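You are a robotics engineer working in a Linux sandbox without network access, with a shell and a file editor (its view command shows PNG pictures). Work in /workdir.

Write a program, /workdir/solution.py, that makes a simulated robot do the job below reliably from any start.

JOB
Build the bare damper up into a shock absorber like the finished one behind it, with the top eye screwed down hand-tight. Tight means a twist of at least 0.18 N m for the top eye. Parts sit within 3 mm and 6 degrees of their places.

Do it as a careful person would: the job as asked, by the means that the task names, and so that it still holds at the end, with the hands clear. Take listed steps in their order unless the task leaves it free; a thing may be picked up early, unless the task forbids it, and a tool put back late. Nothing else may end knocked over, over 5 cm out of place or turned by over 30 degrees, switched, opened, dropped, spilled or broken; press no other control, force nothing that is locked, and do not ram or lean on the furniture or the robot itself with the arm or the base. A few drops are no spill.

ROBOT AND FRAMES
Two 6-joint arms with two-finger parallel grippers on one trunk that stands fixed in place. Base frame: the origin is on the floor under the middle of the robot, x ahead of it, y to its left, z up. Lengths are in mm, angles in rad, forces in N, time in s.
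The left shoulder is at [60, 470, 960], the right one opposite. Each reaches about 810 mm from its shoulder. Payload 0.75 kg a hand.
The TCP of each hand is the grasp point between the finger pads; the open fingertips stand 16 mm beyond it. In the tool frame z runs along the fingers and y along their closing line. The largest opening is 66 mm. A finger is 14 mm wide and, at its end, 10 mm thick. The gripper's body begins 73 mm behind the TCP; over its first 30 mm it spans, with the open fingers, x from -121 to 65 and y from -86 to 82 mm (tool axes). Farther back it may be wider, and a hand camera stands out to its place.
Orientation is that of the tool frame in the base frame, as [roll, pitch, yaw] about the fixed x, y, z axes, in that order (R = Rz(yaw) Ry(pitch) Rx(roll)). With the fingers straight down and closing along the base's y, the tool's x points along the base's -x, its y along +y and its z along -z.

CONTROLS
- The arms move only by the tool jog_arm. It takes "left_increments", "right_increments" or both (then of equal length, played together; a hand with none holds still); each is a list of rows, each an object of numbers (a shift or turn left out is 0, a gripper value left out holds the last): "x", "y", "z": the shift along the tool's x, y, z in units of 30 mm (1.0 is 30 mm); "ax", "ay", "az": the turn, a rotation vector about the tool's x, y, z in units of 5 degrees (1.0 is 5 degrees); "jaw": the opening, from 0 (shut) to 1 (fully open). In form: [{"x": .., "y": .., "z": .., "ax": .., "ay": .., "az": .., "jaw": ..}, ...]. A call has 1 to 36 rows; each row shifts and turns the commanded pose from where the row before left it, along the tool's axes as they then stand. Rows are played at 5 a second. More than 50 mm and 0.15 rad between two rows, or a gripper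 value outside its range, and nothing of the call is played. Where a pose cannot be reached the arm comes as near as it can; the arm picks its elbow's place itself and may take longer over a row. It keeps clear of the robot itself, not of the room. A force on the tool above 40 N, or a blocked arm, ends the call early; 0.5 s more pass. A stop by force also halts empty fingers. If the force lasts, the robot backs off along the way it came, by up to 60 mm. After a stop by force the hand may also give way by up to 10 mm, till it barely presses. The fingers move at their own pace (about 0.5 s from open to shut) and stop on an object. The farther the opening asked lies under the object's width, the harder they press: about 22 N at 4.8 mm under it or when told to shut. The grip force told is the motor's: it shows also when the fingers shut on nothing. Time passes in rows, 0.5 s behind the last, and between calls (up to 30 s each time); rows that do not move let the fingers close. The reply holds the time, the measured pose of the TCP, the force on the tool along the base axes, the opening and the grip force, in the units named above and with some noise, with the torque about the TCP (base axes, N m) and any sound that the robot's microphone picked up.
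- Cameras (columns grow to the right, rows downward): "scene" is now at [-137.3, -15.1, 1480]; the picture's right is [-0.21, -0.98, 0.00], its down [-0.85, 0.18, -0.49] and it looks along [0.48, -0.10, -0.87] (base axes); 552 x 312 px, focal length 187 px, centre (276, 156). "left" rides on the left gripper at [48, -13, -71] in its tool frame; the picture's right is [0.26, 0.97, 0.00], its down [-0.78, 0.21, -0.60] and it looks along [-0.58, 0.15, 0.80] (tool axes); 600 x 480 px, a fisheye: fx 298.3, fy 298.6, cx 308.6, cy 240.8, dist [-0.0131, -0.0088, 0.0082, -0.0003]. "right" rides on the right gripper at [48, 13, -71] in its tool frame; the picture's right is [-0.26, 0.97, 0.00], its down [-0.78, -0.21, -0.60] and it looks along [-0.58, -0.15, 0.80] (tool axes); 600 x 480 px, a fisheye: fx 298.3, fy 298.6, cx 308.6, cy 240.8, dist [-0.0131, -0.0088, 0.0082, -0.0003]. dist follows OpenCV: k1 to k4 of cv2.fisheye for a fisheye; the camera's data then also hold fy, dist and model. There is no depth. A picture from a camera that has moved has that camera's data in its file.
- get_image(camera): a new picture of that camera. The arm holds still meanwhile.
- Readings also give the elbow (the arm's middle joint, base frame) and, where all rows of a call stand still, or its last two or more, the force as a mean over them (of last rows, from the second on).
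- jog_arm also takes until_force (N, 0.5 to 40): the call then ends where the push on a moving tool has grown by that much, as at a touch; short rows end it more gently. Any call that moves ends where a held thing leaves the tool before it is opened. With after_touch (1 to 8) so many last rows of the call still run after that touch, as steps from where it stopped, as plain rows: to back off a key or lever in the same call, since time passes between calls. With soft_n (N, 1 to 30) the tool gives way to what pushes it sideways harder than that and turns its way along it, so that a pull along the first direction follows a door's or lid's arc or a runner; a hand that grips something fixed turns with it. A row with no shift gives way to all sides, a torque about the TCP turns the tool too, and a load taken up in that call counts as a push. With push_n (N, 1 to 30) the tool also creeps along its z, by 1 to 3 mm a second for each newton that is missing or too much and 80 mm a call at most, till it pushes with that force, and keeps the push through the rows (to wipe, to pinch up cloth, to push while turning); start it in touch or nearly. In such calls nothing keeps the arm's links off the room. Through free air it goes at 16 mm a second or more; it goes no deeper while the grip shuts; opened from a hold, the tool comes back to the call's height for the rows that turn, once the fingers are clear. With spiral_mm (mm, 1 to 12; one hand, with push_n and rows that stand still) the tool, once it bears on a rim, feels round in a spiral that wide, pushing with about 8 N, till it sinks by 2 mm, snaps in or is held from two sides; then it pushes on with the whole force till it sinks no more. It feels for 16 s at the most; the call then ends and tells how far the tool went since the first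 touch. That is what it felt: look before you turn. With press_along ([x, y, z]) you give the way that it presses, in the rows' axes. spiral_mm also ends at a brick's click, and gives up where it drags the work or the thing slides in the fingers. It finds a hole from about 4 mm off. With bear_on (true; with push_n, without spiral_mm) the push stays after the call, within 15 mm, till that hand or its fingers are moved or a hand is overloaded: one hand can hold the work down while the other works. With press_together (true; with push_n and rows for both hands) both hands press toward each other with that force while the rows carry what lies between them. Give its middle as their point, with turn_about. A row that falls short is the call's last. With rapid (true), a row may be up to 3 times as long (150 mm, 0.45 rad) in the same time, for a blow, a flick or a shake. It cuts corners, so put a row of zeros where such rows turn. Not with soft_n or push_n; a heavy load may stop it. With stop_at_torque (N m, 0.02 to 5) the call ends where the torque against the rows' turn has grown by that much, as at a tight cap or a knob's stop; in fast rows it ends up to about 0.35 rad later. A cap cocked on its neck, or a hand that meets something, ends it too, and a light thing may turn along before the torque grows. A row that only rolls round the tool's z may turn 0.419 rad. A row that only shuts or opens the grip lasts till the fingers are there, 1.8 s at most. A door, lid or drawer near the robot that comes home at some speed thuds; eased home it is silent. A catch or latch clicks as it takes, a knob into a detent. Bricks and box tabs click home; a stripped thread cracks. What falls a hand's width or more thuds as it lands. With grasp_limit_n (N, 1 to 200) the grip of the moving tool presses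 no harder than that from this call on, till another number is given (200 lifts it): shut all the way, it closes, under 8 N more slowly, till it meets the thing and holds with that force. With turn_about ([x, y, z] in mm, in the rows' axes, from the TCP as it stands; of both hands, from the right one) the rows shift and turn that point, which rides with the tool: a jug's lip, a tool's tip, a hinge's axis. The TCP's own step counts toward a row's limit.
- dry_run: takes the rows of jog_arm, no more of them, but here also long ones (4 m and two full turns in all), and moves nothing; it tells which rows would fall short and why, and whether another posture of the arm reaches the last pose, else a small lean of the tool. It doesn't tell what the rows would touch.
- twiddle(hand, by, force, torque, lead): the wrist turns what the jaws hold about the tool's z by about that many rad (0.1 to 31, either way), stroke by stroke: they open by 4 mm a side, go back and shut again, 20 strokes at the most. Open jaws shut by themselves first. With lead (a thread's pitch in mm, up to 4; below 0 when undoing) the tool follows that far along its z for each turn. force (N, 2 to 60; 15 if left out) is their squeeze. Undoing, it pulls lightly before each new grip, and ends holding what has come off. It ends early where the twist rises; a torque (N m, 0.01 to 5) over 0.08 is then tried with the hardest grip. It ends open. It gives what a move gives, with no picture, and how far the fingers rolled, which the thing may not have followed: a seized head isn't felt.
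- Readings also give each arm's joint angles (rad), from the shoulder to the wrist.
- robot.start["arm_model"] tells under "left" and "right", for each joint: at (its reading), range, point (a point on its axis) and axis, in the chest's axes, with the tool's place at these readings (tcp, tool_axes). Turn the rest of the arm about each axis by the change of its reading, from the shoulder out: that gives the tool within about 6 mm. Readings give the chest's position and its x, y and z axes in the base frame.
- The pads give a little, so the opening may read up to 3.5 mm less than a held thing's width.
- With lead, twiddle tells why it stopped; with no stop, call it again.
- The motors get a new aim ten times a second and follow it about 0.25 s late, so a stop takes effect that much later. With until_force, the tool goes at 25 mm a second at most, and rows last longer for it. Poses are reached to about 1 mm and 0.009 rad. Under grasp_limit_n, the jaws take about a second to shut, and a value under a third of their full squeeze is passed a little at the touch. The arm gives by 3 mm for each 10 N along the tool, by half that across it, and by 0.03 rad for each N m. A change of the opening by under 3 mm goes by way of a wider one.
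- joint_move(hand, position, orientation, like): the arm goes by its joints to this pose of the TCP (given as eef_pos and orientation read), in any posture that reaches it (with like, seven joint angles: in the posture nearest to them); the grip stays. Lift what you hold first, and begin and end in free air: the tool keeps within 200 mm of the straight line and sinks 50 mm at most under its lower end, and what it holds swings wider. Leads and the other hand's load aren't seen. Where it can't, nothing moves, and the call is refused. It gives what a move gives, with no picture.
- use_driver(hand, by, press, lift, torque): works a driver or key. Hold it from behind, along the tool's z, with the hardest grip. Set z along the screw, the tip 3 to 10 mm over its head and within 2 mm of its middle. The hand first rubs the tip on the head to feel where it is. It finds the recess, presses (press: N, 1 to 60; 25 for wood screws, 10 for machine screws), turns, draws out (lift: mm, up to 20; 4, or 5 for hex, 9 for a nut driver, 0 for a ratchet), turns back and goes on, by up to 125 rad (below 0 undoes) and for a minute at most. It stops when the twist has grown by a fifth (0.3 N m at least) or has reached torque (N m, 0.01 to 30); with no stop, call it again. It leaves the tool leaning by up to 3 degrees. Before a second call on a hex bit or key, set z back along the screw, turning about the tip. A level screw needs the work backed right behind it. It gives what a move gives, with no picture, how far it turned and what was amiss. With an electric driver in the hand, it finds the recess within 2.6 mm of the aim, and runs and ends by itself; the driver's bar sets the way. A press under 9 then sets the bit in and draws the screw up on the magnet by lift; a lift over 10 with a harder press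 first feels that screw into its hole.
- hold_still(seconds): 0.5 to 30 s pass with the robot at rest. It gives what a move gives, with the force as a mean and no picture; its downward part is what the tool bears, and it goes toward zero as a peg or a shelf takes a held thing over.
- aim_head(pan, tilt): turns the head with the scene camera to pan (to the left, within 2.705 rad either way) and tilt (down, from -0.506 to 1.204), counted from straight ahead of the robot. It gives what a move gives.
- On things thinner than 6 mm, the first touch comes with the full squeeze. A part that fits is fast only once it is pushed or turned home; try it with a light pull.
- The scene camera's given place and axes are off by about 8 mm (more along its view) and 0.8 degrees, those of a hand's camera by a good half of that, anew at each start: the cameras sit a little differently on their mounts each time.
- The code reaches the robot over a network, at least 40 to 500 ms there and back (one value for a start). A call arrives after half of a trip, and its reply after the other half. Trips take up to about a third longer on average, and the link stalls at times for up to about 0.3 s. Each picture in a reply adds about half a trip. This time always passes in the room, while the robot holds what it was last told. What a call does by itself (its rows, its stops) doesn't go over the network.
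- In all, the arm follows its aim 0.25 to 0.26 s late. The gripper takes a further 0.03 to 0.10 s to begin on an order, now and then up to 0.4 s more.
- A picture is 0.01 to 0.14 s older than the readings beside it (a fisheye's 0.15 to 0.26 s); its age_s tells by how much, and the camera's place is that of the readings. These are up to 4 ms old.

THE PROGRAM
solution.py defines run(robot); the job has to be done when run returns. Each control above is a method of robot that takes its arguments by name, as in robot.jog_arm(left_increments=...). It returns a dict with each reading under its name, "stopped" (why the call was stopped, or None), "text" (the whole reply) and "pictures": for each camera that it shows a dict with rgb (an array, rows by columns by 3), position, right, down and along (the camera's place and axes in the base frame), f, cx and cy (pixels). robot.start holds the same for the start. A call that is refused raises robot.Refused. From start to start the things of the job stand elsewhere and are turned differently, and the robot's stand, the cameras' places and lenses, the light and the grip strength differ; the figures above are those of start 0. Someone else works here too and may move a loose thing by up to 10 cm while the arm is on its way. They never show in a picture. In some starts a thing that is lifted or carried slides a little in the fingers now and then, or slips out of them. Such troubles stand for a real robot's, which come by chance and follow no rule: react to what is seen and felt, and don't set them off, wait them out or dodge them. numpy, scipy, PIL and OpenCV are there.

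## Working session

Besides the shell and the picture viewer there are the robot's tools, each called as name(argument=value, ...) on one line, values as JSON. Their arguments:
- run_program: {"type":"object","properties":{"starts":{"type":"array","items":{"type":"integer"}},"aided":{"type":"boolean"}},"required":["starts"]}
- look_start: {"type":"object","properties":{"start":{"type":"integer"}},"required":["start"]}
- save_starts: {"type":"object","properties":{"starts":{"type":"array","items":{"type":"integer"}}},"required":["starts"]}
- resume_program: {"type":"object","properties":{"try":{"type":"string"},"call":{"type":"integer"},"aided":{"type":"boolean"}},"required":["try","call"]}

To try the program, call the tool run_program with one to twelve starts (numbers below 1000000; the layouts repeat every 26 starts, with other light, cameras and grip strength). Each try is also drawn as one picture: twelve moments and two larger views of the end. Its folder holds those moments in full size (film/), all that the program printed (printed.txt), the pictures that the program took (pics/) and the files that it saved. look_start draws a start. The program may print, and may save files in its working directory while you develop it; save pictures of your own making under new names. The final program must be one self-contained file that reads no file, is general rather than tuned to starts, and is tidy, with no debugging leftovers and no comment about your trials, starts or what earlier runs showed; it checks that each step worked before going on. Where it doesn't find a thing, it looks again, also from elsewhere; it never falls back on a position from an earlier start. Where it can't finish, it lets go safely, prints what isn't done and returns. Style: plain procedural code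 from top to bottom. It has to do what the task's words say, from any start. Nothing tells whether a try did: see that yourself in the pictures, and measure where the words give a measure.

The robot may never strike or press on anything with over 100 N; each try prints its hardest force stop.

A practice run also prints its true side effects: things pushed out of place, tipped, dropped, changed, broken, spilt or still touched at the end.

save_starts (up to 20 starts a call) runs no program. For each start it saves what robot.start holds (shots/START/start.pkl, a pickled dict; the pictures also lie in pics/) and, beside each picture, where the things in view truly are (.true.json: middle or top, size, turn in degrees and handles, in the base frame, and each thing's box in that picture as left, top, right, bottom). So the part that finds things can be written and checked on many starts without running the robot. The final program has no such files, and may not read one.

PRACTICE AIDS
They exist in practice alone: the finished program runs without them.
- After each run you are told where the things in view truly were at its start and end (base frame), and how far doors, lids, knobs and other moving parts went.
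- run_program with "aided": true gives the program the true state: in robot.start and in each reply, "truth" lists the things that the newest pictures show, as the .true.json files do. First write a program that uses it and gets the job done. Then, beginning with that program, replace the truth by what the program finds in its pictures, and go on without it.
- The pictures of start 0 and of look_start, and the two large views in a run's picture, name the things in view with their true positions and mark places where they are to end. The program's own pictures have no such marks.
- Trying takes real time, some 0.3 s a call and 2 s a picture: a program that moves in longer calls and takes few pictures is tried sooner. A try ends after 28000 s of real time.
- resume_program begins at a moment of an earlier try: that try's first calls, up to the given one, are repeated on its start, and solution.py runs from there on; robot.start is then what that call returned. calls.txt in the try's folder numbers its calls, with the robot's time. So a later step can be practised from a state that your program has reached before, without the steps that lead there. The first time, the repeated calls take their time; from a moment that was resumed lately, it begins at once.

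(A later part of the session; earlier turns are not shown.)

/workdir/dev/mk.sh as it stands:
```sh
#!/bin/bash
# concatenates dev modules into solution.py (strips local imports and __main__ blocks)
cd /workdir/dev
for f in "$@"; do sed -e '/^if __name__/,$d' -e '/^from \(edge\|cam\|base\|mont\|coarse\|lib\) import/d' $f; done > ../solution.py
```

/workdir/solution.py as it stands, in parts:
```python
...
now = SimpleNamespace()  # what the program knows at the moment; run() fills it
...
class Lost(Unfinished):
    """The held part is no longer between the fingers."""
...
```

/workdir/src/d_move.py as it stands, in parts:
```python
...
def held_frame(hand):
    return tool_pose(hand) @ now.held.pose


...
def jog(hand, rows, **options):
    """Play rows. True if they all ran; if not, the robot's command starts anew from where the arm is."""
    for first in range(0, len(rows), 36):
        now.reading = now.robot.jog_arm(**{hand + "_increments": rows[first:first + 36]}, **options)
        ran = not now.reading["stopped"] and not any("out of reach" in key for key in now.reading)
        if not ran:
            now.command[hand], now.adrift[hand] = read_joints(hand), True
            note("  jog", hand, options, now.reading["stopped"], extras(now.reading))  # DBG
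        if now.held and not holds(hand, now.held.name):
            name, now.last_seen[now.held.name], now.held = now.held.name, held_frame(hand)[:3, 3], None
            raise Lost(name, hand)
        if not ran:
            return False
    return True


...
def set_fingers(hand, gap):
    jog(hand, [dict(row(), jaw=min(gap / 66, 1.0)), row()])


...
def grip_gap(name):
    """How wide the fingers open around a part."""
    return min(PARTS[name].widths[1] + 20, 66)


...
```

```bash
cd /workdir/src; cat f_work.py
```

```text
# ---------------------------------------------------------------- taking a part

def find_again(name):
    """Look for a part around where it was last seen and then all over, from several places and with both hands."""
    middle = now.damper[:3, 3]
    last = np.r_[now.last_seen.get(name, middle)[:2], TABLE]
    views = []
    for place, slant, distance, swing, span in ((last, 0.4, 330, 0, 150), (last, 0.55, 330, 0.9, 220),
                                                (middle, 0.5, 400, -0.9, PART_RANGE)):
        for hand in sorted(SIDE, key=lambda hand: np.linalg.norm(place - shoulder(hand))):
            travel(hand, viewpoint(hand, place, slant, distance, swing), 66)
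            views.append(look(hand))
            sight_damper(views[-1])
            if locate(name, views, place, span):
                return
    if not locate(name, views, middle, PART_RANGE, least=0.6):
        raise Unfinished(f"the {name} is not to be seen")


def look_closely(hand, name):
    """Correct the pose of a loose part from just above it. False if it, or one beside it, is not as it was."""
    view, before = look(hand), dict(now.loose)
    for other, frame in before.items():
        rest, near = now.rest[other], np.linalg.norm(frame[:2, 3] - before[name][:2, 3]) < 150
        if other == name or near and in_sight(view, frame @ rest, other) > 0.9:
            headings = HEADINGS[other] if other == "spring" and not lies(rest) else (0,)
            found, score = fit_part(other, [view], frame, rest, headings)
            note("close look", other, twist_of(inverse(frame) @ found) * DEG, score)  # DBG
            doubted = other == name and (score < 0.55 or name in DISCS)
            match = doubted and best_match(name, [view], frame[:3, 3], 45)
            if match and abs(match[1][2, 2] - rest[2, 2]) > 0.1:
                now.loose[name], now.rest[name] = match[:2]
                return False
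            if score < (0.42 if other == name else 0.25):
                forget(other)
            elif other == name:
                now.loose[name] = found
    return len(now.loose) == len(before)


def spring_has_moved(wanted):
    """Whether the head camera shows the spring, which is tall enough to meet the hand, at a new place.

    If so it is forgotten. The picture is coarse, so each such place counts only once.
    """
    if wanted == "spring" or "spring" not in now.loose:
        return False
    view, place = take_picture("scene"), now.loose["spring"][:3, 3]
    least = max(search([view], PROBES["spring"], place, 15, 1)[0][1] + 0.3, 0.8)
    for frame, colour in search([view], PROBES["spring"], place, 130, 3):
        spot = frame[:3, 3]
        note("head: spring", spot - place, colour, least)  # DBG
        new = all(np.linalg.norm(spot - old) > 25 for old in now.red_spots)
        if colour > least and new and room_at(spot, "spring") > 0:
            now.red_spots.append(spot)
            forget("spring")
            return True
    return False


def pick(hand, name, planned):
    """Grip a loose part in about the planned tool pose. True if the hand then holds it."""
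    part, expected = PARTS[name], now.loose[name]
    on_table, round_about = expected[2, 3] < TABLE + 20, name != "top eye" and abs(now.rest[name][2, 2]) > 0.9
    if spring_has_moved(name):
        return False
    travel(hand, raised(planned, part.height - part.tips + 45), grip_gap(name))
    if spring_has_moved(name):
        return False
    for height in (part.height - part.tips + 8, 6):
        if on_table and not look_closely(hand, name):
            return False
        frame = pose(now.loose[name][:3, 3], expected[:3, :3]) if round_about else now.loose[name]
        tool = frame @ inverse(expected) @ planned
        come_down(hand, raised(tool, height))
    come_down(hand, tool, pace=3, free=False)
    set_fingers(hand, 0)
    note("gripped", name, opening(hand), now.reading[hand + "_gripper_force"])  # DBG
    if not holds(hand, name):
        set_fingers(hand, grip_gap(name))
        forget(name)
        return False
    centred = inverse(tool_pose(hand)) @ now.loose.pop(name)
    centred[1, 3] = 0
    now.held = SimpleNamespace(name=name, hand=hand, taken=centred @ now.rest[name], pose=centred @ now.rest[name])
    if on_table and not (lies(now.rest[name]) and name in now.stood):
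        now.stood[name] = frame[:3, 3]
    if not on_table:
        draw_off(hand)
    return True


def all_round(place):
    return [pose(place, turn(heading * Z)) for heading in ALL_ROUND]


def put_down(rest, frames):
    """Set the held part on the table with this rest, in the handiest of these frames."""
    name, hand = now.held.name, now.held.hand
    grip = now.held.taken if name in DISCS else now.held.pose
    tool = setting_pose(hand, name, grip, rest, frames)[1]
    frame = tool @ grip @ inverse(rest)
    travel(hand, raised(tool, 35))
    if name not in DISCS:
        look_at_held(hand)
        tool = frame @ rest @ inverse(now.held.pose)
    glide(hand, raised(tool, 8))
    glide(hand, raised(tool, -2), 3, free=False)
    miss = (tool_pose(hand) - tool)[:3, 3]
    if np.hypot(*miss[:2]) > 20 or miss[2] > 40:  # a part that has slid in the fingers meets the table early
        raise Unfinished(f"the {name} does not get down to the table")
    now.held, now.loose[name], now.rest[name] = None, frame, rest
    set_fingers(hand, grip_gap(name))


def stand_up(name):
    """Stand up a fallen part; where that is awkward, first lay it in a handier direction. False if no hand can."""
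    raising = lying_grips(name, (0.55, 0.65, 0.8))
    turning = lying_grips(name, (-0.7, -0.35, 0, 0.35, 0.7), (-0.6, 0, 0.6) if name == "top eye" else (0,))
    for reluctance in (6, 40):
        frame, rest = now.loose[name], now.rest[name]
        spots = all_round(frame[:3, 3]) + all_round(now.stood.get(name, frame[:3, 3]))
        direct, *later = moving_plans(name, [frame] + spots, raising, STANDING, spots)
        least = min(plan.cost for plan in later)
        handy = [spot for spot, plan in zip(spots, later) if plan.cost <= least + 2]
        detour = moving_plans(name, [frame], turning, rest, handy)[0]
        note("=== stand up", name, direct.cost, direct.hand, detour.cost, detour.hand, least)  # DBG
        if min(direct.cost, detour.cost + least) >= IMPOSSIBLE:
            return False
        plan, goal = direct, (STANDING, spots)
        if direct.cost > detour.cost + least + reluctance:
            plan, goal = detour, (rest, handy)
        if not pick(plan.hand, name, plan.tool):
            break
        put_down(*goal)
        if plan is direct:
            break
    return True


def free_frames(without=None):
    """Frames in all headings at free places of the table near the damper."""
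    places = carry(now.damper, np.array([(x, y, 0) for x in (-40, 50, 140) for y in (-180, -115, -50, 50, 115, 170)]))
    return [frame for place in places if room_at(place, without) > 65 for frame in all_round(place)[::3]]


def tip_over(name):
    """Right a fallen disc. False if no hand can.

    Near the table the hand cannot turn it all the way, so it is turned past its balance and let go as low as may be.
    """
    frame, frames = now.loose[name], free_frames(name)
    starts = all_round(frame[:3, 3]) if now.rest[name] is UPSIDE_DOWN else [frame]
    grips = lying_grips(name, (0, 0.35, 0.6, 0.7, 0.78, 0.88))
    if not frames:
        return False
    for height in (30, 44, 54):
        plan = cheapest(moving_plans(name, starts, grips, tipped(1.1, 9, height), frames))
        note("=== tip over", name, height, plan.cost, plan.hand, (inverse(plan.start) @ plan.tool)[:3, 2], plan.tool[2, 0])  # DBG
        if plan.cost < IMPOSSIBLE:
            now.loose[name] = plan.start
            if pick(plan.hand, name, plan.tool):
                put_down(tipped(1.1, 9, height), frames)
                forget(name)
            return True
    return False


def shift_aside(name):
    """Move a part, as it stands or lies, to a free place near the damper. False if no hand can.

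    One that stands at the very end of the reach is taken with the fingertips, a little short of its middle.
    """
    frames, rest = free_frames(), now.rest[name]
    if not frames:
        return False
    headings = CLOCK[::3] if name == "top eye" else ALL_ROUND[::2]
    ways = [[holding_pose(name, np.zeros(3), tilt, heading) for tilt in (0, 0.4, 0.7, 0.82) for heading in headings],
            [holding_pose(name, turn(heading * Z) @ X * -11, 0.82, heading) for heading in ALL_ROUND]]
    if lies(rest):
        ways = [lying_grips(name, (-0.7, -0.35, 0, 0.35, 0.7), CLOCK[:6] if rest is UPSIDE_DOWN else (0,))]
    for grips in ways:
        plan = moving_plans(name, [now.loose[name]], grips, rest, frames)[0]
        note("=== shift aside", name, plan.cost, plan.hand)  # DBG
        if plan.cost < IMPOSSIBLE:
            if pick(plan.hand, name, plan.tool):
                put_down(rest, frames)
            return True
    return False


def take(name):
    """Find a part and grip it upright, making room for that where needed. Gives the hand and the grip's tilt."""
    for _ in range(8):
        for other in 2 * list(PARTS):
            if other not in now.loose and other not in now.fitted:
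                find_again(other)
        if name not in now.loose:
            continue
        apart = {other: np.linalg.norm((frame - now.loose[name])[:3, 3]) for other, frame in now.loose.items()}
        nearest = [other for other in sorted(apart, key=apart.get) if apart[other] < 190]
        if lies(now.rest[name]):
            possible = tip_over(name) if name in DISCS else stand_up(name)
        else:
            plan = fitting_plan(name)
            possible = plan.cost < IMPOSSIBLE
            note("=== plan", name, plan.cost, plan.hand, np.degrees(plan.tilt), np.degrees(bearing(-plan.tool[:, 0])))  # DBG
            if possible and pick(plan.hand, name, plan.tool):
                return plan.hand, plan.tilt
        if not possible and not any(shift_aside(other) for other in nearest[:2]):
            raise Unfinished(f"no hand gets at the {name}")
    raise Unfinished(f"the fingers do not get hold of the {name}")


def look_at_held(hand):
    """Measure how the part lies in the fingers; it may swing about their closing line or slide. Gives the view."""
    name, before = now.held.name, now.held.pose
    view = look(hand)
    tool, pad = view["pose"] @ inverse(now.mount[hand]), pose(PARTS[name].pad)
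    pivot, to_part = (inverse(before) @ pad)[:3, 3], before[:3, :3].T
    spread = [np.r_[to_part @ shift, 0, 0, 0] for shift in np.diag([3, 0.7, 3])]
    spread += [np.r_[np.cross(pivot, to_part @ swing), to_part @ swing] for swing in np.diag([0.015, 0.06, 0.015])]
    spread += [np.r_[0, 0, 0, 0, 0, 0.15 if name == "spring" else 0.02]]
    best_merit = 0.3
    for swing, slide in ((0, 0), (0.2, 0), (-0.2, 0), (0, 12), (0, 24)):
        guess = raised(tool @ pad @ pose(axes=turn(swing * Y)) @ inverse(pad) @ before, -slide)
        found, score, _ = fit([view], SHAPES[name], guess, np.array(spread).T, (10, 7, 5, 3, 2, 1.5, 1, 0.8))
        merit = score - 0.5 * np.linalg.norm(twist_of(inverse(tool @ before) @ found)[3:5]) - 0.002 * slide
        if merit > best_merit:
            best_merit, now.held.pose = merit, inverse(tool) @ found
    overlay(view, SHAPES[name], tool @ now.held.pose)  # DBG
    note("in hand", name, twist_of(inverse(before) @ now.held.pose) * DEG, now.held.pose[:3, 3], best_merit, opening(hand))  # DBG
    view["screens"] = placed(tool @ now.held.pose, post(PARTS[name].radius + 1, 0, PARTS[name].height, "core"))
    return view


# ---------------------------------------------------------------- putting a part on

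def foot_height(hand):
    return held_frame(hand)[2, 3] - TABLE


def off_axis(hand):
    return np.linalg.norm(held_frame(hand)[:2, 3] - now.damper[:2, 3])


def over_rod(hand, height, ahead=0.0):
    """The tool pose that has the held part upright on the damper's axis, its foot at this height.

    ahead shifts the part away from the wrist.
    """
    axes = held_frame(hand)[:3, :3]
    foot = now.damper[:3, 3] + height * Z + ahead * unit(np.cross(tool_pose(hand)[:3, 1], Z))
    return leaned(hand, pose(foot, turn(np.cross(axes[:, 2], Z)) @ axes) @ inverse(now.held.pose), foot)


def lowest_foot(hand):
    """How far down the held part can be carried before it is seated or the rod would meet the gripper."""
    rod = pillars()[3:4]
    heights = np.arange(PARTS[now.held.name].seat, ROD_TIP, 2)
    return next(height for height in heights if clearance(carry(over_rod(hand, height), HAND_BULK), rod) > 5)


def aim(hand, height, ahead=0.0):
    """Bring the held part's foot down to this height over the damper, again if need be, till it is well met."""
    allowance = np.zeros(3)
    for tolerance, gain in ((1.0, 0.3), (1.3, 0.7), (1.6, 0.7), (2, 0)):
        glide(hand, pose(allowance) @ over_rod(hand, height + 10, ahead))
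        target = over_rod(hand, height, ahead)
        glide(hand, pose(allowance) @ target)
        miss = (held_frame(hand) - target @ now.held.pose)[:3, 3] * [1, 1, 0]
        note("aimed", miss)  # DBG
        if abs(miss @ target[:3, 1]) < tolerance and np.linalg.norm(miss) < tolerance + 0.8:
            return
        allowance -= gain * miss


def where(hand, tag):  # DBG
    f = held_frame(hand); away = unit(np.cross(tool_pose(hand)[:3, 1], Z)); R = np.array([away, np.cross(Z, away), Z])  # DBG
    note("   ", tag, "foot", R @ (f[:3, 3] - now.damper[:3, 3]), "tip", np.degrees(-R @ f[:3, 2])[:2], "F", R @ now.reading[hand + "_contact_force"])  # DBG


def wiggle_down(hand, height, ahead=0.0, swings=(0.016, 0.016)):
    """Sink slowly till the held part's foot would be at this height, while the wrist swings it round a little."""
    start = now.command[hand]
    way = joints_for(hand, over_rod(hand, height, ahead)) - read_joints(hand)
    shares = np.linspace(0, 1, 35)[1:, None]
    phases, fading = np.arange(len(shares)) * np.pi / 3, np.minimum(np.minimum(shares, 1 - shares) * 8, 1)
    postures = start + shares * way
    postures[:, 3:5] += fading * swings * np.column_stack([np.cos(phases), np.sin(phases)])
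    follow(hand, list(postures), 25)


def well_held():
    """Whether the part still lies in the fingers much as it was taken."""
    shift = twist_of(inverse(now.held.taken) @ now.held.pose)
    pad = np.array(PARTS[now.held.name].pad)
    grip = carry(inverse(now.held.pose), pad) - carry(inverse(now.held.taken), pad)
    return np.linalg.norm(shift[3:5]) < 0.17 and np.linalg.norm(grip) < 7


def enter(hand, name):
    """Work the held part over the edge that it has to pass. True if it went in."""
    part = PARTS[name]
    if name == "top eye":
        aim(hand, part.gate + 3, -1.5)
        where(hand, "aim")  # DBG
        wiggle_down(hand, part.gate - 3, -1.5, (0.01, 0.004))
        if foot_height(hand) > part.gate - 2:
            wiggle_down(hand, part.gate - 5, 1.5, (0.014, 0.006))
    else:
        aim(hand, part.gate + 3)
    where(hand, "aim")  # DBG
    for _ in range(2):
        wiggle_down(hand, part.gate - 10)
        where(hand, "wiggled")  # DBG
        look_at_held(hand)
        where(hand, "seen")  # DBG
        if off_axis(hand) > 3.5 or held_frame(hand)[2, 2] < np.cos(0.16):
            return False
        if foot_height(hand) < part.gate - 6:
            break
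    return foot_height(hand) < part.gate - 4.5


def carry_down(hand):
    """Lower the held part along the damper's axis, a stretch at a time, and feel for the way where it sticks."""
    goal, allowance = lowest_foot(hand), np.zeros(3)
    while foot_height(hand) > goal + 4:
        before = foot_height(hand)
        aimed = max(before - 22, goal - 2)
        glide(hand, pose(allowance) @ over_rod(hand, aimed), 4, free=False)
        allowance -= 0.4 * (held_frame(hand) - now.damper)[:3, 3] * [1, 1, 0]
        where(hand, "down")  # DBG
        if foot_height(hand) > aimed + 6:
            wiggle_down(hand, max(aimed, foot_height(hand) - 8))
            look_at_held(hand)
            where(hand, "felt")  # DBG
            if foot_height(hand) > max(before - 3, goal + 4):
                return False
    return True


def draw_off(hand):
    """Lift the held part till it is over the edge that it has to pass."""
    glide(hand, raised(tool_pose(hand), PARTS[now.held.name].gate + 18 - foot_height(hand)), free=False)
    if now.adrift[hand]:
        anchor(hand)


def put_on(hand, name, tilt):
    """Thread the held part onto the damper and carry it down as far as the hand can. True if that worked."""
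    travel(hand, hover_pose(hand, name, tilt)[1])
    sight_damper(look_at_held(hand))
    for _ in range(4):
        if not well_held():
            break
        if name == "collar":
            glide(hand, over_rod(hand, PARTS[name].gate + 19), 8)
            sight_damper(look_at_held(hand))
        if (name == "spring" or enter(hand, name)) and carry_down(hand):
            return True
        draw_off(hand)
        sight_damper(look_at_held(hand))
    return False


def put_back():
    """Stand the held part where it last stood on the table."""
    hand = now.held.hand
    if off_axis(hand) < 15:
        glide(hand, raised(tool_pose(hand), max(ROD_TIP + 18 - foot_height(hand), 0)), free=False)
    put_down(STANDING, all_round(now.stood[now.held.name]))


def let_go(hand):
    """Open the fingers and lift them clear of the rod."""
    name, now.held = now.held.name, None
    set_fingers(hand, grip_gap(name))
    tool = tool_pose(hand)
    glide(hand, raised(tool, max(TABLE + ROD_TIP + 45 - tool[2, 3], 45)), 12, free=False)


def seated(frame, height):
    """Whether a pose, counted from the damper's, is upright on its axis at this height."""
    return abs(frame[2, 3] - height - 0.7) < 3 and np.hypot(*frame[:2, 3]) < 3.5 and frame[2, 2] > np.cos(0.08)


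def find_on_damper(hand, name, height):
    """Look at the damper from the side for a part that should be at this height.

    Gives its pose counted from the damper's, or None if it is not on it.
    """
    part, best, best_score = PARTS[name], None, 0.45
    upright = [now.damper @ pose(height * Z, turn(heading * Z)) for heading in HEADINGS.get(name, (0,))]
    higher = [raised(frame, rise) for frame in upright for rise in np.arange(9, part.gate - height + 6, 9)]
    for swing in (0, 0.7, -0.7):
        now.fitted[name] = pose(height * Z)
        travel(hand, viewpoint(hand, now.damper[:3, 3] + (height / 2 + 50) * Z, 0.85, 200, swing), 66)
        del now.fitted[name]
        view = look(hand)
        view["screens"] = placed(upright[0], post(part.radius + 1, 0, part.height, "core"))
        sight_damper(view)
        view["screens"] = placed(now.damper, DAMPER)
        for guesses, tilt, handicap in ((upright, 0.02, 0), (higher, 0.1, 0.03)):
            found, score, _ = best_fit([view], SHAPES[name], guesses, np.diag([1, 1, 4, tilt, tilt, 0.25]))
            note("seat", name, twist_of(inverse(now.damper) @ found) * DEG, score)  # DBG
            if guesses is upright: overlay(view, SHAPES[name], found)  # DBG
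            if score - handicap > best_score:
                best, best_score = inverse(now.damper) @ found, score - handicap
        if best_score > 0.52 and seated(best, height):
            break
    return best


def heed_bump(hand):
    """Note where the hand was held up. If it is empty, take none of the parts on the table for granted."""
    now.bumps.append(tool_pose(hand))
    for name, frame in list(now.loose.items()):
        if frame[2, 3] < TABLE + 20 and not now.held:
            forget(name)


def install(name):
    """Bring a part to its place on the damper, and see that it is there."""
    for _ in range(8):
        try:
            if now.held:
                put_back()
            hand, tilt = take(name)
            if not put_on(hand, name, tilt):
                continue
            now.last_seen[name] = held_frame(hand)[:3, 3]
            let_go(hand)
        except Blocked as bump:
            print(f"Looking again, as {bump}.")
            heed_bump(bump.hand)
            continue
        except Lost as loss:
            print(f"Looking again, as {loss}.")
            hand = loss.hand
            if loss.name != name or np.linalg.norm(now.last_seen[name][:2] - now.damper[:2, 3]) > 25:
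                continue
        frame = find_on_damper(hand, name, PARTS[name].seat)
        if frame is not None and seated(frame, PARTS[name].seat):
            now.fitted[name] = frame
            return
        if frame is not None:
            now.loose[name], now.rest[name] = now.damper @ frame, STANDING
    raise Unfinished(f"the {name} does not go onto the damper")
```

```bash
cd /workdir/src; cat g_screw.py h_run.py e_start.py fin.py b.sh mk.sh
```

```text
# ---------------------------------------------------------------- screwing the top eye down

EYE_HOME = PARTS["cap"].seat + PARTS["cap"].height
TIGHT = 0.42  # N m beyond the wrist's own friction: well over the 0.18 asked, as the reading is rough
STROKE_END = 1.6  # the wrist's angle where a stroke ends


def around_eye(hand, heading, rise=0):
    """The tool pose with the fingers upright on either side of the top eye's ring."""
    foot = now.damper[:3, 3] + (EYE_HOME + 3 + rise) * Z
    return leaned(hand, holding_pose("top eye", foot, 0, heading), foot + 32 * Z)


def roll(hand, angle, step, sink=0, **options):
    """Turn the wrist alone, while the hand sinks a little. True if it went all the way."""
    start = now.command[hand]
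    lower = start + joints_for(hand, raised(tool_pose(hand), -sink)) - read_joints(hand)
    postures = np.linspace(lower, lower + [0, 0, 0, 0, 0, angle], int(abs(angle) / step) + 2)
    frames = [chain(joints)[-1] for joints in (start, *postures[1:])]
    now.command[hand] = postures[-1]
    rows = [row(twist_of(inverse(first) @ second)) for first, second in zip(frames, frames[1:])]
    return jog(hand, rows + [row()] * 3, **options)


def twist_felt(hand):
    """The torque against the wrist's turning clockwise, its own friction included."""
    return -np.array(now.reading[hand + "_torque"]) @ chain(read_joints(hand))[-1][:3, 2]


def tighten(hand, friction):
    """Turn on by small steps. True once the twist is that of a tight eye."""
    for step in range(16):
        roll(hand, 0.05, 0.06)
        note("  tighten", read_joints(hand)[5], twist_felt(hand), friction, opening(hand))  # DBG
        twist = twist_felt(hand) - friction
        if twist > TIGHT:
            print(f"The top eye stands a twist of {twist:.2f} N m.")
            return True
        if step > 3 and twist < 0.1:
            break
    return False


def grip_eye(hand):
    """Lower the open fingers round the top eye and shut them on its flat sides. True if they hold it so."""
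    for _ in range(3):
        if now.adrift[hand]:
            glide(hand, raised(tool_pose(hand), 12), free=False)
            anchor(hand)
        heading = bearing(-tool_pose(hand)[:, 0])
        miss = tool_pose(hand)[:3, 3] - around_eye(hand, heading)[:3, 3]
        if np.hypot(*miss[:2]) > 2.5 or abs(miss[2]) > 5:
            glide(hand, around_eye(hand, heading, 10))
            glide(hand, around_eye(hand, heading), 3)
        set_fingers(hand, 0)
        say(hand, "shut")  # DBG
        width = opening(hand)
        if 16 < width < 25:
            return True
        set_fingers(hand, 56)
        if width < 16:
            break
        roll(hand, -np.sign(read_joints(hand)[5]) * np.pi / 2, 0.4)
    return False


def turn_eye(hand, way, strokes):
    """Turn the top eye by half turns, down (way 1) or up (way -1), and lift the hand off it.

    Gives the number of strokes after which it was tight, or 0.
    """
    eye = now.damper @ now.fitted["top eye"]
    heading = min(bearing(eye[:, 0]) + np.array([0, np.pi]),
                  key=lambda heading: abs(joints_for(hand, around_eye(hand, heading))[5] + way))
    travel(hand, around_eye(hand, heading, 35), 56)
    roll(hand, -0.1, 0.2)
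    roll(hand, 0.1, 0.06)
    friction, tight_after = max(twist_felt(hand), 0.08), 0
    note("friction", twist_felt(hand))  # DBG
    for stroke in range(1, strokes + 1):
        if not grip_eye(hand):
            break
        angle = way * STROKE_END - read_joints(hand)[5]
        if way > 0:
            ran = roll(hand, angle, 0.15, sink=2 if stroke == 1 else 0.6, stop_at_torque=0.22)
            say(hand, "turn")  # DBG
            if (not ran or twist_felt(hand) - friction > 0.2) and tighten(hand, friction):
                tight_after = stroke
        else:
            roll(hand, angle, 0.15, sink=-0.6)
        set_fingers(hand, 56)
        if tight_after:
            break
        if way * read_joints(hand)[5] > 0.3:
            roll(hand, -way * np.pi, 0.4)
    glide(hand, raised(tool_pose(hand), 45), 12, free=False)
    return tight_after


def screw_down():
    """Screw the top eye down till it is tight, and see that it then sits on the cap."""
    hand = min(SIDE, key=lambda hand: np.linalg.norm(now.damper[:3, 3] - shoulder(hand) - now.errors[hand][6:9]))
    for _ in range(3):
        strokes = turn_eye(hand, 1, 16)
        frame = find_on_damper(hand, "top eye", EYE_HOME)
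        if frame is None:
            install("top eye")
            continue
        now.fitted["top eye"] = frame
        if strokes and seated(frame, EYE_HOME):
            return
        if strokes:
            print("The top eye is stuck before it is down; it is undone and started anew.")
            turn_eye(hand, -1, strokes + 1)
    raise Unfinished("the top eye does not get tight on the cap")


# ---------------------------------------------------------------- the job

def clear_hands():
    """Put down what is still held, and take both hands away from the work."""
    try:
        if now.held:
            put_back()
    except (Unfinished, now.robot.Refused) as trouble:
        print("The part in the hand was not put back:", trouble)
    for hand in SIDE:
        if now.damper is not None and not now.held:
            park(hand)


def run(robot):
    begin(robot)
    to_do = [f"fit the {name}" for name in PARTS] + ["screw the top eye down"]
    try:
        survey()
        for name in PARTS:
            checkpoint(name)  # DBG
            install(name)
            to_do.pop(0)
        checkpoint("screw")  # DBG
        screw_down()
        print("The shock absorber is built and its top eye is tight.")
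    except (Unfinished, robot.Refused) as trouble:
        print(f"Stopped, as {trouble}. Not done: {', '.join(to_do)}.")
    finally:  # DBG
        dump()  # DBG
    clear_hands()
# ---------------------------------------------------------------- looking over the table

def begin(robot):
    now.robot, now.reading = robot, robot.start
    now.robot = Counted(robot)  # DBG
    now.command = {hand: read_joints(hand) + SAG for hand in SIDE}
    now.adrift = {hand: True for hand in SIDE}
    now.leads = {hand: LEADS.copy() for hand in SIDE}
    now.parked = {hand: False for hand in SIDE}
    now.errors = {hand: np.zeros(len(ARM_DOUBT)) for hand in SIDE}
    now.doubt = {hand: np.eye(len(ARM_DOUBT)) for hand in SIDE}
    now.mount = {hand: drawn_mount(hand) for hand in SIDE}
    now.mount_score = {hand: 0.0 for hand in SIDE}
    now.sightings = {hand: [] for hand in SIDE}
    now.damper, now.held, now.finished = None, None, []
    now.loose, now.rest, now.fitted, now.last_seen, now.stood = {}, {}, {}, {}, {}
    now.bumps, now.red_spots = [], []


def find_damper():
    """Find the damper and the finished shock roughly, with the head camera."""
    for hand in SIDE:
        now.parked[hand] = follow(hand, straight(hand, tool_pose(hand), rest_pose(hand)), 40, 66)
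        anchor(hand)
    for pan, tilt in ((0, 0.9), (0.3, 1.0), (-0.3, 0.8)):
        now.reading = now.robot.aim_head(pan=pan, tilt=tilt)
        view = take_picture("scene")
        keep_view(view)  # DBG
        damper, score = search([view], PROBES["damper"], np.array([420, 0]), 330, 1)[0]
        note("scene damper", damper[:3, 3], score)  # DBG
        if score > 1.2:
            now.damper = damper
            now.finished = [search([view], PROBES["finished"], damper[:3, 3], 420, 1)[0][0]]
            return
    raise Unfinished("the damper is not to be seen")


def find_finished(views):
    for frame, score in search(views, PROBES["finished"], now.damper[:3, 3], 420, 4):
        note("finished", frame[:3, 3], score)  # DBG
        if score > 0.9 and np.linalg.norm(frame[:3, 3] - now.damper[:3, 3]) > 100:
            shape = DAMPER + [piece for name in ("collar", "cap")
                              for piece in placed(pose(PARTS[name].seat * Z), SHAPES[name])]
            guesses = [frame @ pose((x, y, 0), now.damper[:3, :3]) for x in (-10, 10) for y in (-10, 10)]
            found, score, _ = best_fit(views, shape + post(24, 52, 167, "core"), guesses, 2 * ON_TABLE,
                                       (5, 3, 2, 1.5, 1, 0.8))
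            note("finished", twist_of(inverse(now.damper) @ found) * DEG, score)  # DBG
            now.finished = [pose(found[:3, 3], now.damper[:3, :3])]
            return


def measure_arm(hand):
    """Look at the damper from several sides, which calibrates the arm. Gives the views."""
    views = []
    for slant, distance, swing in ((0.4, 410, 0), (0.66, 340, 0.7), (0.66, 340, -0.7), (0.7, 270, 0),
                                   (0.3, 440, 0.3), (0.55, 330, -0.3), (0.5, 300, 0.4)):
        travel(hand, viewpoint(hand, now.damper[:3, 3] + 60 * Z, slant, distance, swing), 66)
        view = look(hand)
        if sight_damper(view):
            views.append(view)
        if len(views) == 4:
            return views
    raise Unfinished(f"the {hand} camera does not find the damper")


def survey():
    """Calibrate both arms and find the parts in the same pictures."""
    find_damper()
    views = measure_arm("left") + measure_arm("right")
    find_finished(views)
    for name in ("spring", "bump stop", "cap", "collar", "top eye"):
        locate(name, views, now.damper[:3, 3], PART_RANGE, may_lie=False)


"""Build the final solution.py: no debugging lines."""
import re, ast
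parts = "a_geom b_see c_find d_move e_start f_work g_screw h_run".split()
text = "".join(open(f"/workdir/src/{p}.py").read().rstrip("\n") + "\n\n\n" for p in parts)
text = "\n".join(l for l in text.split("\n") if not l.rstrip().endswith("# DBG"))
text = re.sub(r"\n{4,}", "\n\n\n", text).rstrip("\n") + "\n"
tree = ast.parse(text)
open("/workdir/solution.py", "w").write(text)
names = [n.name for n in tree.body if isinstance(n, (ast.FunctionDef, ast.ClassDef))]
names += [t.id for n in tree.body if isinstance(n, ast.Assign) for tt in n.targets for t in ast.walk(tt) if isinstance(t, ast.Name)]
print("unused:", [n for n in names if len(re.findall(r"\b%s\b" % n, text)) < 2 and n != "run"])
print("long:", [(i + 1, len(l)) for i, l in enumerate(text.split("\n")) if len(l) > 120], "lines", text.count("\n"))
import builtins, symtable
top = symtable.symtable(text, "s", "exec"); known = {s.get_name() for s in top.get_symbols() if s.is_assigned() or s.is_imported() or s.is_namespace()} | set(dir(builtins))
def walk(t):
    for s in t.get_symbols():
        if s.is_global() and s.get_name() not in known: print("undefined", s.get_name(), "in", t.get_name())
    for c in t.get_children(): walk(c)
walk(top)
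for f in ast.walk(tree):
    if isinstance(f, ast.FunctionDef):
        st = {n.id for n in ast.walk(f) if isinstance(n, ast.Name) and isinstance(n.ctx, ast.Store)} | {a.arg for a in f.args.args}
        ld = {n.id for n in ast.walk(f) if isinstance(n, ast.Name) and isinstance(n.ctx, ast.Load)}
        if st - ld - {"_"}: print("unused local", f.name, st - ld - {"_"})
#!/bin/bash
cd /workdir/src; ./mk.sh f_work.py g_screw.py p_lib.py h_run.py; python3 -c "import ast;ast.parse(open('/workdir/solution.py').read())"
#!/bin/bash
# mk.sh last.py : build the practice version of solution.py
cd /workdir/src; cat a_geom.py z_dbg.py b_see.py c_find.py d_move.py e_start.py "$@" > ../solution.py
```

```bash
cd /workdir/src; cat a_geom.py c_find.py; ls ../runs | tail -30
```

```text
"""Build the bare damper up into a shock absorber: collar, bump stop, spring, cap and top eye.

Lengths are in mm and angles in rad. Poses are 4 x 4 matrices. The damper is fixed to the table, so it
serves as the landmark against which the joint errors of both arms are measured from their pictures.
"""
from types import SimpleNamespace

import cv2
import numpy as np
from scipy.spatial.transform import Rotation

X, Y, Z = np.eye(3)
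TABLE = 730.0
DECK_EDGE, DECK_TOP = 172, 834  # the robot's own deck
SIDE = {"right": 1, "left": -1}

now = SimpleNamespace()  # what the program knows at the moment; run() fills it


class Unfinished(Exception):
    """A step did not work; the text tells what is amiss."""


class Lost(Unfinished):
    """The held part is no longer between the fingers."""

    def __init__(self, name, hand):
        super().__init__(f"the {name} has left the fingers")
        self.name, self.hand = name, hand


class Blocked(Unfinished):
    """The hand has not got where it was sent."""

    def __init__(self, hand):
        super().__init__(f"the {hand} hand is held up on its way")
        self.hand = hand


# ---------------------------------------------------------------- poses

def turn(vector):
    return cv2.Rodrigues(np.array(vector, float))[0]


def pose(place=(0, 0, 0), axes=np.eye(3)):
    result = np.eye(4)
    result[:3, :3], result[:3, 3] = axes, place
    return result


def inverse(frame):
    return pose(-frame[:3, :3].T @ frame[:3, 3], frame[:3, :3].T)


def carry(frame, points):
    return points @ frame[:3, :3].T + frame[:3, 3]


def nudge(twist):
    """The pose made of a shift and a rotation vector."""
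    return pose(twist[:3], turn(twist[3:]))


def twist_of(frame):
    return np.r_[frame[:3, 3], Rotation.from_matrix(frame[:3, :3]).as_rotvec()]


def raised(frame, height):
    return pose(height * Z) @ frame


def leaning(tilt, heading):
    """Tool axes with the fingers down, their tips swung out by tilt toward heading."""
    return turn(heading * Z) @ turn((np.pi - tilt) * Y)


def bearing(vector):
    return np.arctan2(vector[1], vector[0])


def wrapped(angle):
    return (angle + np.pi) % (2 * np.pi) - np.pi


def unit(vectors):
    return vectors / np.maximum(np.linalg.norm(vectors, axis=-1, keepdims=True), 1e-9)


# ---------------------------------------------------------------- the arms

UPPER_ARM, ELBOW_SET, FOREARM, WRIST_TO_TCP = 300.0, 60.0, 300.0, 200.0
LINKS = np.array([0 * Z, UPPER_ARM * Z + ELBOW_SET * X, FOREARM * Z, 0 * Z, 0 * Z, WRIST_TO_TCP * Z])
JOINT_AXES = (Z, Y, Y, Z, Y, Z)
JOINT_LOW = np.array([-2.9, -1.7, 0.3, -2.0, 0.25, -3.0])
JOINT_HIGH = np.array([2.9, 1.215, 2.9, 2.0, 2.15, 3.0])
# How far an arm may be off: six joint zeros, the shoulder's shift and lean, the tool's shift and lean.
ARM_DOUBT = np.array([0.05] * 6 + [30, 30, 6, 0.008, 0.008] + [1, 1, 1, 0.005, 0.005])


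def shoulder(hand):
    return np.array([60.0, -470.0 * SIDE[hand], 960.0])


def read_joints(hand):
    side = SIDE[hand]
    return np.array(now.reading[hand + "_joint angles"])[[0, 1, 3, 4, 5, 6]] * [side, 1, 1, side, 1, side]


def chain(joints):
    """The poses of all links of a faultless arm, from its shoulder."""
    frames = [np.eye(4)]
    for angle, axis, link in zip(joints, JOINT_AXES, LINKS):
        axes = turn(angle * axis)
        frames.append(frames[-1] @ pose(axes @ link, axes))
    return frames


def arm_ends(hand, errors):
    return (pose(shoulder(hand) + errors[6:9], turn([*errors[9:11], 0])),
            pose(errors[11:14], turn([*errors[14:16], 0])))


def tool_pose(hand, joints=None, errors=None):
    """Where the tool truly is at these joint readings (by default the present ones)."""
    joints = read_joints(hand) if joints is None else joints
    errors = now.errors[hand] if errors is None else errors
    foot, tip = arm_ends(hand, errors)
    return foot @ chain(joints + errors[:6])[-1] @ tip


def joints_for(hand, tool):
    """The joint readings that truly bring the tool to this pose, or as near as the stretched arm comes."""
    foot, tip = arm_ends(hand, now.errors[hand])
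    flange = inverse(foot) @ tool @ inverse(tip)
    wrist = flange[:3, 3] - WRIST_TO_TCP * flange[:3, 2]
    upper, crook = np.hypot(UPPER_ARM, ELBOW_SET), np.arctan2(ELBOW_SET, UPPER_ARM)
    bend = np.arccos(np.clip((wrist @ wrist - upper ** 2 - FOREARM ** 2) / (2 * upper * FOREARM), -1, 1))
    slope = np.arctan2(np.hypot(*wrist[:2]), wrist[2])
    slope -= np.arctan2(FOREARM * np.sin(bend), upper + FOREARM * np.cos(bend))
    rest = (turn(bearing(wrist) * Z) @ turn((slope + bend) * Y)).T @ flange[:3, :3]
    joints = [bearing(wrist), slope - crook, bend + crook, bearing(rest[:, 2]),
              np.arccos(np.clip(rest[2, 2], -1, 1)), np.arctan2(rest[2, 1], -rest[2, 0])]
    return wrapped(joints - now.errors[hand][:6])


def slack(hand, tool):
    """By how much (rad) the joint nearest to its limit stays inside it at this pose."""
    joints = joints_for(hand, tool)
    bend = joints[2] + now.errors[hand][2] - JOINT_LOW[2]
    return min(bend, (joints - JOINT_LOW).min(), (JOINT_HIGH - joints).min())


# ---------------------------------------------------------------- the parts and where they are

FINGER_END = (3, 0, 9)  # the middle of the pads' ends, in the tool frame
# For each part in the order of fitting: its radius and height; the height of its foot over the table once it is
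# fitted (seat) and where it meets a narrow fit on its way down (gate); and for its grip the height of the
# fingertips over its foot, the point of the tool that lies on its axis, and the widths that may then be read.
PARTS = {
    "collar": SimpleNamespace(radius=25.5, height=18, seat=44, gate=116, tips=-1, pad=FINGER_END, widths=(31, 53)),
    "bump stop": SimpleNamespace(radius=13, height=22, seat=116, gate=192, tips=5, pad=FINGER_END, widths=(20, 28)),
    "spring": SimpleNamespace(radius=24.5, height=115, seat=52, gate=137, tips=80, pad=FINGER_END, widths=(42, 51)),
    "cap": SimpleNamespace(radius=25.5, height=18, seat=161, gate=192, tips=5, pad=FINGER_END, widths=(46, 53)),
    "top eye": SimpleNamespace(radius=18, height=48, seat=185, gate=193, tips=18, pad=(0, 0, 3), widths=(16, 33)),
}
HEADINGS = {"spring": np.arange(8) * np.pi / 4, "top eye": np.arange(6) * np.pi / 6}
ON_TABLE = np.diag([3, 3, 1, 0.004, 0.004, 0.25])
DISCS = ("collar", "cap")
PART_RANGE = 340  # what lies farther from the damper belongs to other work, however much it may look like a part
# A loose part's pose is now.loose[name] @ now.rest[name]: an upright pose, and how it stands or lies on that.
STANDING = np.eye(4)


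def tipped(angle, waist, height, roll=0):
    """The rest of a part tipped by angle, foot toward x, with the point at waist on its axis at this height."""
    return pose(height * Z, turn(-angle * Y)) @ pose(-waist * Z, turn(roll * Z))


UPSIDE_DOWN = tipped(np.pi, 9, 9)
CLOCK = np.arange(12) * np.pi / 6
# The rests that a part may have after a fall. With each: the headings in which it then looks different, and a
# credit for a rest that shows more edges than the standing part, as these are harder to match by chance.
FALLEN = {
    "collar": [(UPSIDE_DOWN, (0,), -0.26)],
    "bump stop": [(tipped(np.pi / 2, 11, 13), CLOCK[:6] - np.pi / 2, 0)],
    "spring": [(tipped(np.pi / 2, 58, 24.5, roll), (CLOCK - np.pi) / 2, 0) for roll in CLOCK[::3]],
    "cap": [(UPSIDE_DOWN, (0,), 0.26), (tipped(np.pi / 2, 12, 25.5), CLOCK, 0)],
    "top eye": [(tipped(np.pi / 2, 32.5, 11, -np.pi / 2), CLOCK, 0)],
}


def lies(rest):
    return rest[2, 2] < 0.5


def ends(name):
    """Points round the foot and the top of a part."""
    return np.vstack([ring(PARTS[name].radius, height) for height in (0, PARTS[name].height)])


def pillars(without=None):
    """Everything on the table as upright cylinders: rows of x, y, radius and the height of the top."""
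    things = [(now.damper, *size) for size in ((50, 10), (22, 44), (15, 116), (5, ROD_TIP))]
    things += [(now.damper, PARTS[name].radius, PARTS[name].seat + PARTS[name].height) for name in now.fitted]
    for name, frame in now.loose.items():
        if name != without:
            points = carry(now.rest[name], ends(name))
            things.append((frame, np.hypot(points[:, 0], points[:, 1]).max(), points[:, 2].max()))
    for frame in now.finished:
        things += [(frame, 30, 235), (frame, 55, 10)]
        things += [(frame @ pose((-58, y, 0)), 16, 32) for y in range(-40, 41, 20)]
    return np.array([(*frame[:2, 3], radius, frame[2, 3] + top) for frame, radius, top in things])


def room_at(place, without=None):
    """How far the nearest thing's side is from this place on the table."""
    things = pillars(without)
    return (np.linalg.norm(things[:, :2] - place[:2], axis=1) - things[:, 2]).min()


def screens(without=None):
    """The solids that may hide a part from a camera."""
    return [solid for x, y, radius, top in pillars(without) if top > TABLE + 40
            for solid in placed(pose((x, y, 0)), post(radius, TABLE, top, "core"))]


def in_sight(view, frame, name):
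    """The share of the part's outline that the view would show if it were at frame."""
    points = carry(frame, ends(name))
    free = sample(view["free"], project(view, carry(inverse(view["pose"]), points)))
    return (free * ~hidden(screens(name), points, view["pose"][:3, 3])).mean()


def fit_part(name, views, frame, rest, headings=(0,)):
    """Fit a part near frame in the views that show it best. Gives the corrected frame and how well it fits."""
    def merit(view):
        return in_sight(view, frame @ rest, name) / np.linalg.norm(view["pose"][:3, 3] - frame[:3, 3])

    views = [dict(view, screens=screens(name)) for view in sorted(views, key=merit)[-2:]]
    distance = np.linalg.norm(views[-1]["pose"][:3, 3] - frame[:3, 3])
    widths = (8, 5, 3, 2, 1.5, 1, 0.8) if distance < 220 else (3, 2, 1.5, 1, 0.8)
    guesses = [frame @ pose(axes=turn(heading * Z)) for heading in headings]
    found, score, _ = best_fit(views, placed(rest, SHAPES[name]), guesses, ON_TABLE, widths)
    overlay(views[-1], SHAPES[name], found @ rest)  # DBG
    return pose(found[:3, 3], turn(bearing(found[:, 0]) * Z)), score - 0.04 * max(abs(found[2, 3] - TABLE) - 2.5, 0)


def candidates(name, views, centre, span, may_lie):
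    """Where the part's colours show: (frame, how well they fit, its rest there, the headings to try)."""
    found = [(*hit, STANDING, HEADINGS.get(name, (0,))) for hit in search(views, PROBES[name], centre, span, 6)]
    if may_lie:
        for frame, colour in search(views, LYING_PROBES.get(name, PROBES[name]), centre, span, 2):
            found += [(frame, colour + credit, rest, headings) for rest, headings, credit in FALLEN[name]]
    return sorted(found, key=lambda candidate: -candidate[1])


def best_match(name, views, centre, span, may_lie=True, least=0.9):
    """The likeliest find of a part within span of centre, or None: (frame, rest, the parts it was mistaken for)."""
    best = None
    for frame, colour, rest, headings in candidates(name, views, centre, span, may_lie):
        rivals = [other for other, at in now.loose.items()
                  if other != name and np.linalg.norm(at[:2, 3] - frame[:2, 3]) < 25]
        in_range = np.linalg.norm(frame[:3, 3] - now.damper[:3, 3]) < PART_RANGE
        if in_range and colour > 0.3 and colour / 2 + 0.85 > least and (rivals or room_at(frame[:3, 3], name) > 0):
            found, score = fit_part(name, views, frame, rest, headings)
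            note("  candidate", name, rest[2, 2], found[:3, 3], np.degrees(bearing(found[:, 0])), colour, score)  # DBG
            if score > 0.45 and colour / 2 + score > least:
                if all(score > fit_part(other, views, now.loose[other], now.rest[other])[1] for other in rivals):
                    best, least = (pose([*found[:2, 3], TABLE], found[:3, :3]), rest, rivals), colour / 2 + score
    return best


def forget(name):
    now.last_seen[name] = now.loose.pop(name)[:3, 3]


def locate(name, views, centre, span, **options):
    """Find a part within span of centre and note its pose. True if the views show it."""
    match = best_match(name, views, centre, span, **options)
    if match:
        now.loose[name], now.rest[name], mistaken = match
        for other in mistaken:
            forget(other)
    return bool(match)


038_start22
038_start24
038_start4
038_start7
039_start138
039_start139
039_start140
039_start141
039_start142
039_start143
039_start144
039_start160
040_start138
040_start140
041_start140
042_start140
043_start140
044_start140
045_start1
045_start12
045_start16
045_start21
045_start25
045_start6
046_start0
046_start12
046_start129
046_start21
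046_start25
046_start7
```

```bash
cd /workdir/src; python3 - <<'E'
p='d_move.py'; t=open(p).read()
old="""            name, now.last_seen[now.held.name], now.held = now.held.name, held_frame(hand)[:3, 3], None
            raise Lost(name, hand)
"""
new="""            name, now.last_seen[now.held.name], now.held = now.held.name, held_frame(hand)[:3, 3], None
            set_fingers(hand, grip_gap(name))  # they may have shut on the rod
            raise Lost(name, hand)
"""
assert old in t
open(p,'w').write(t.replace(old,new))
E
python3 fin.py; cp ../solution.py ../dev/solution_047.py; rm -rf ../dev/src_047; cp -r ../src ../dev/src_047; grep -n "DBG\|note(" ../solution.py | head; python3 -c "import ast;ast.parse(open('/workdir/solution.py').read())"
```

```text
unused: []
long: [] lines 1661
```

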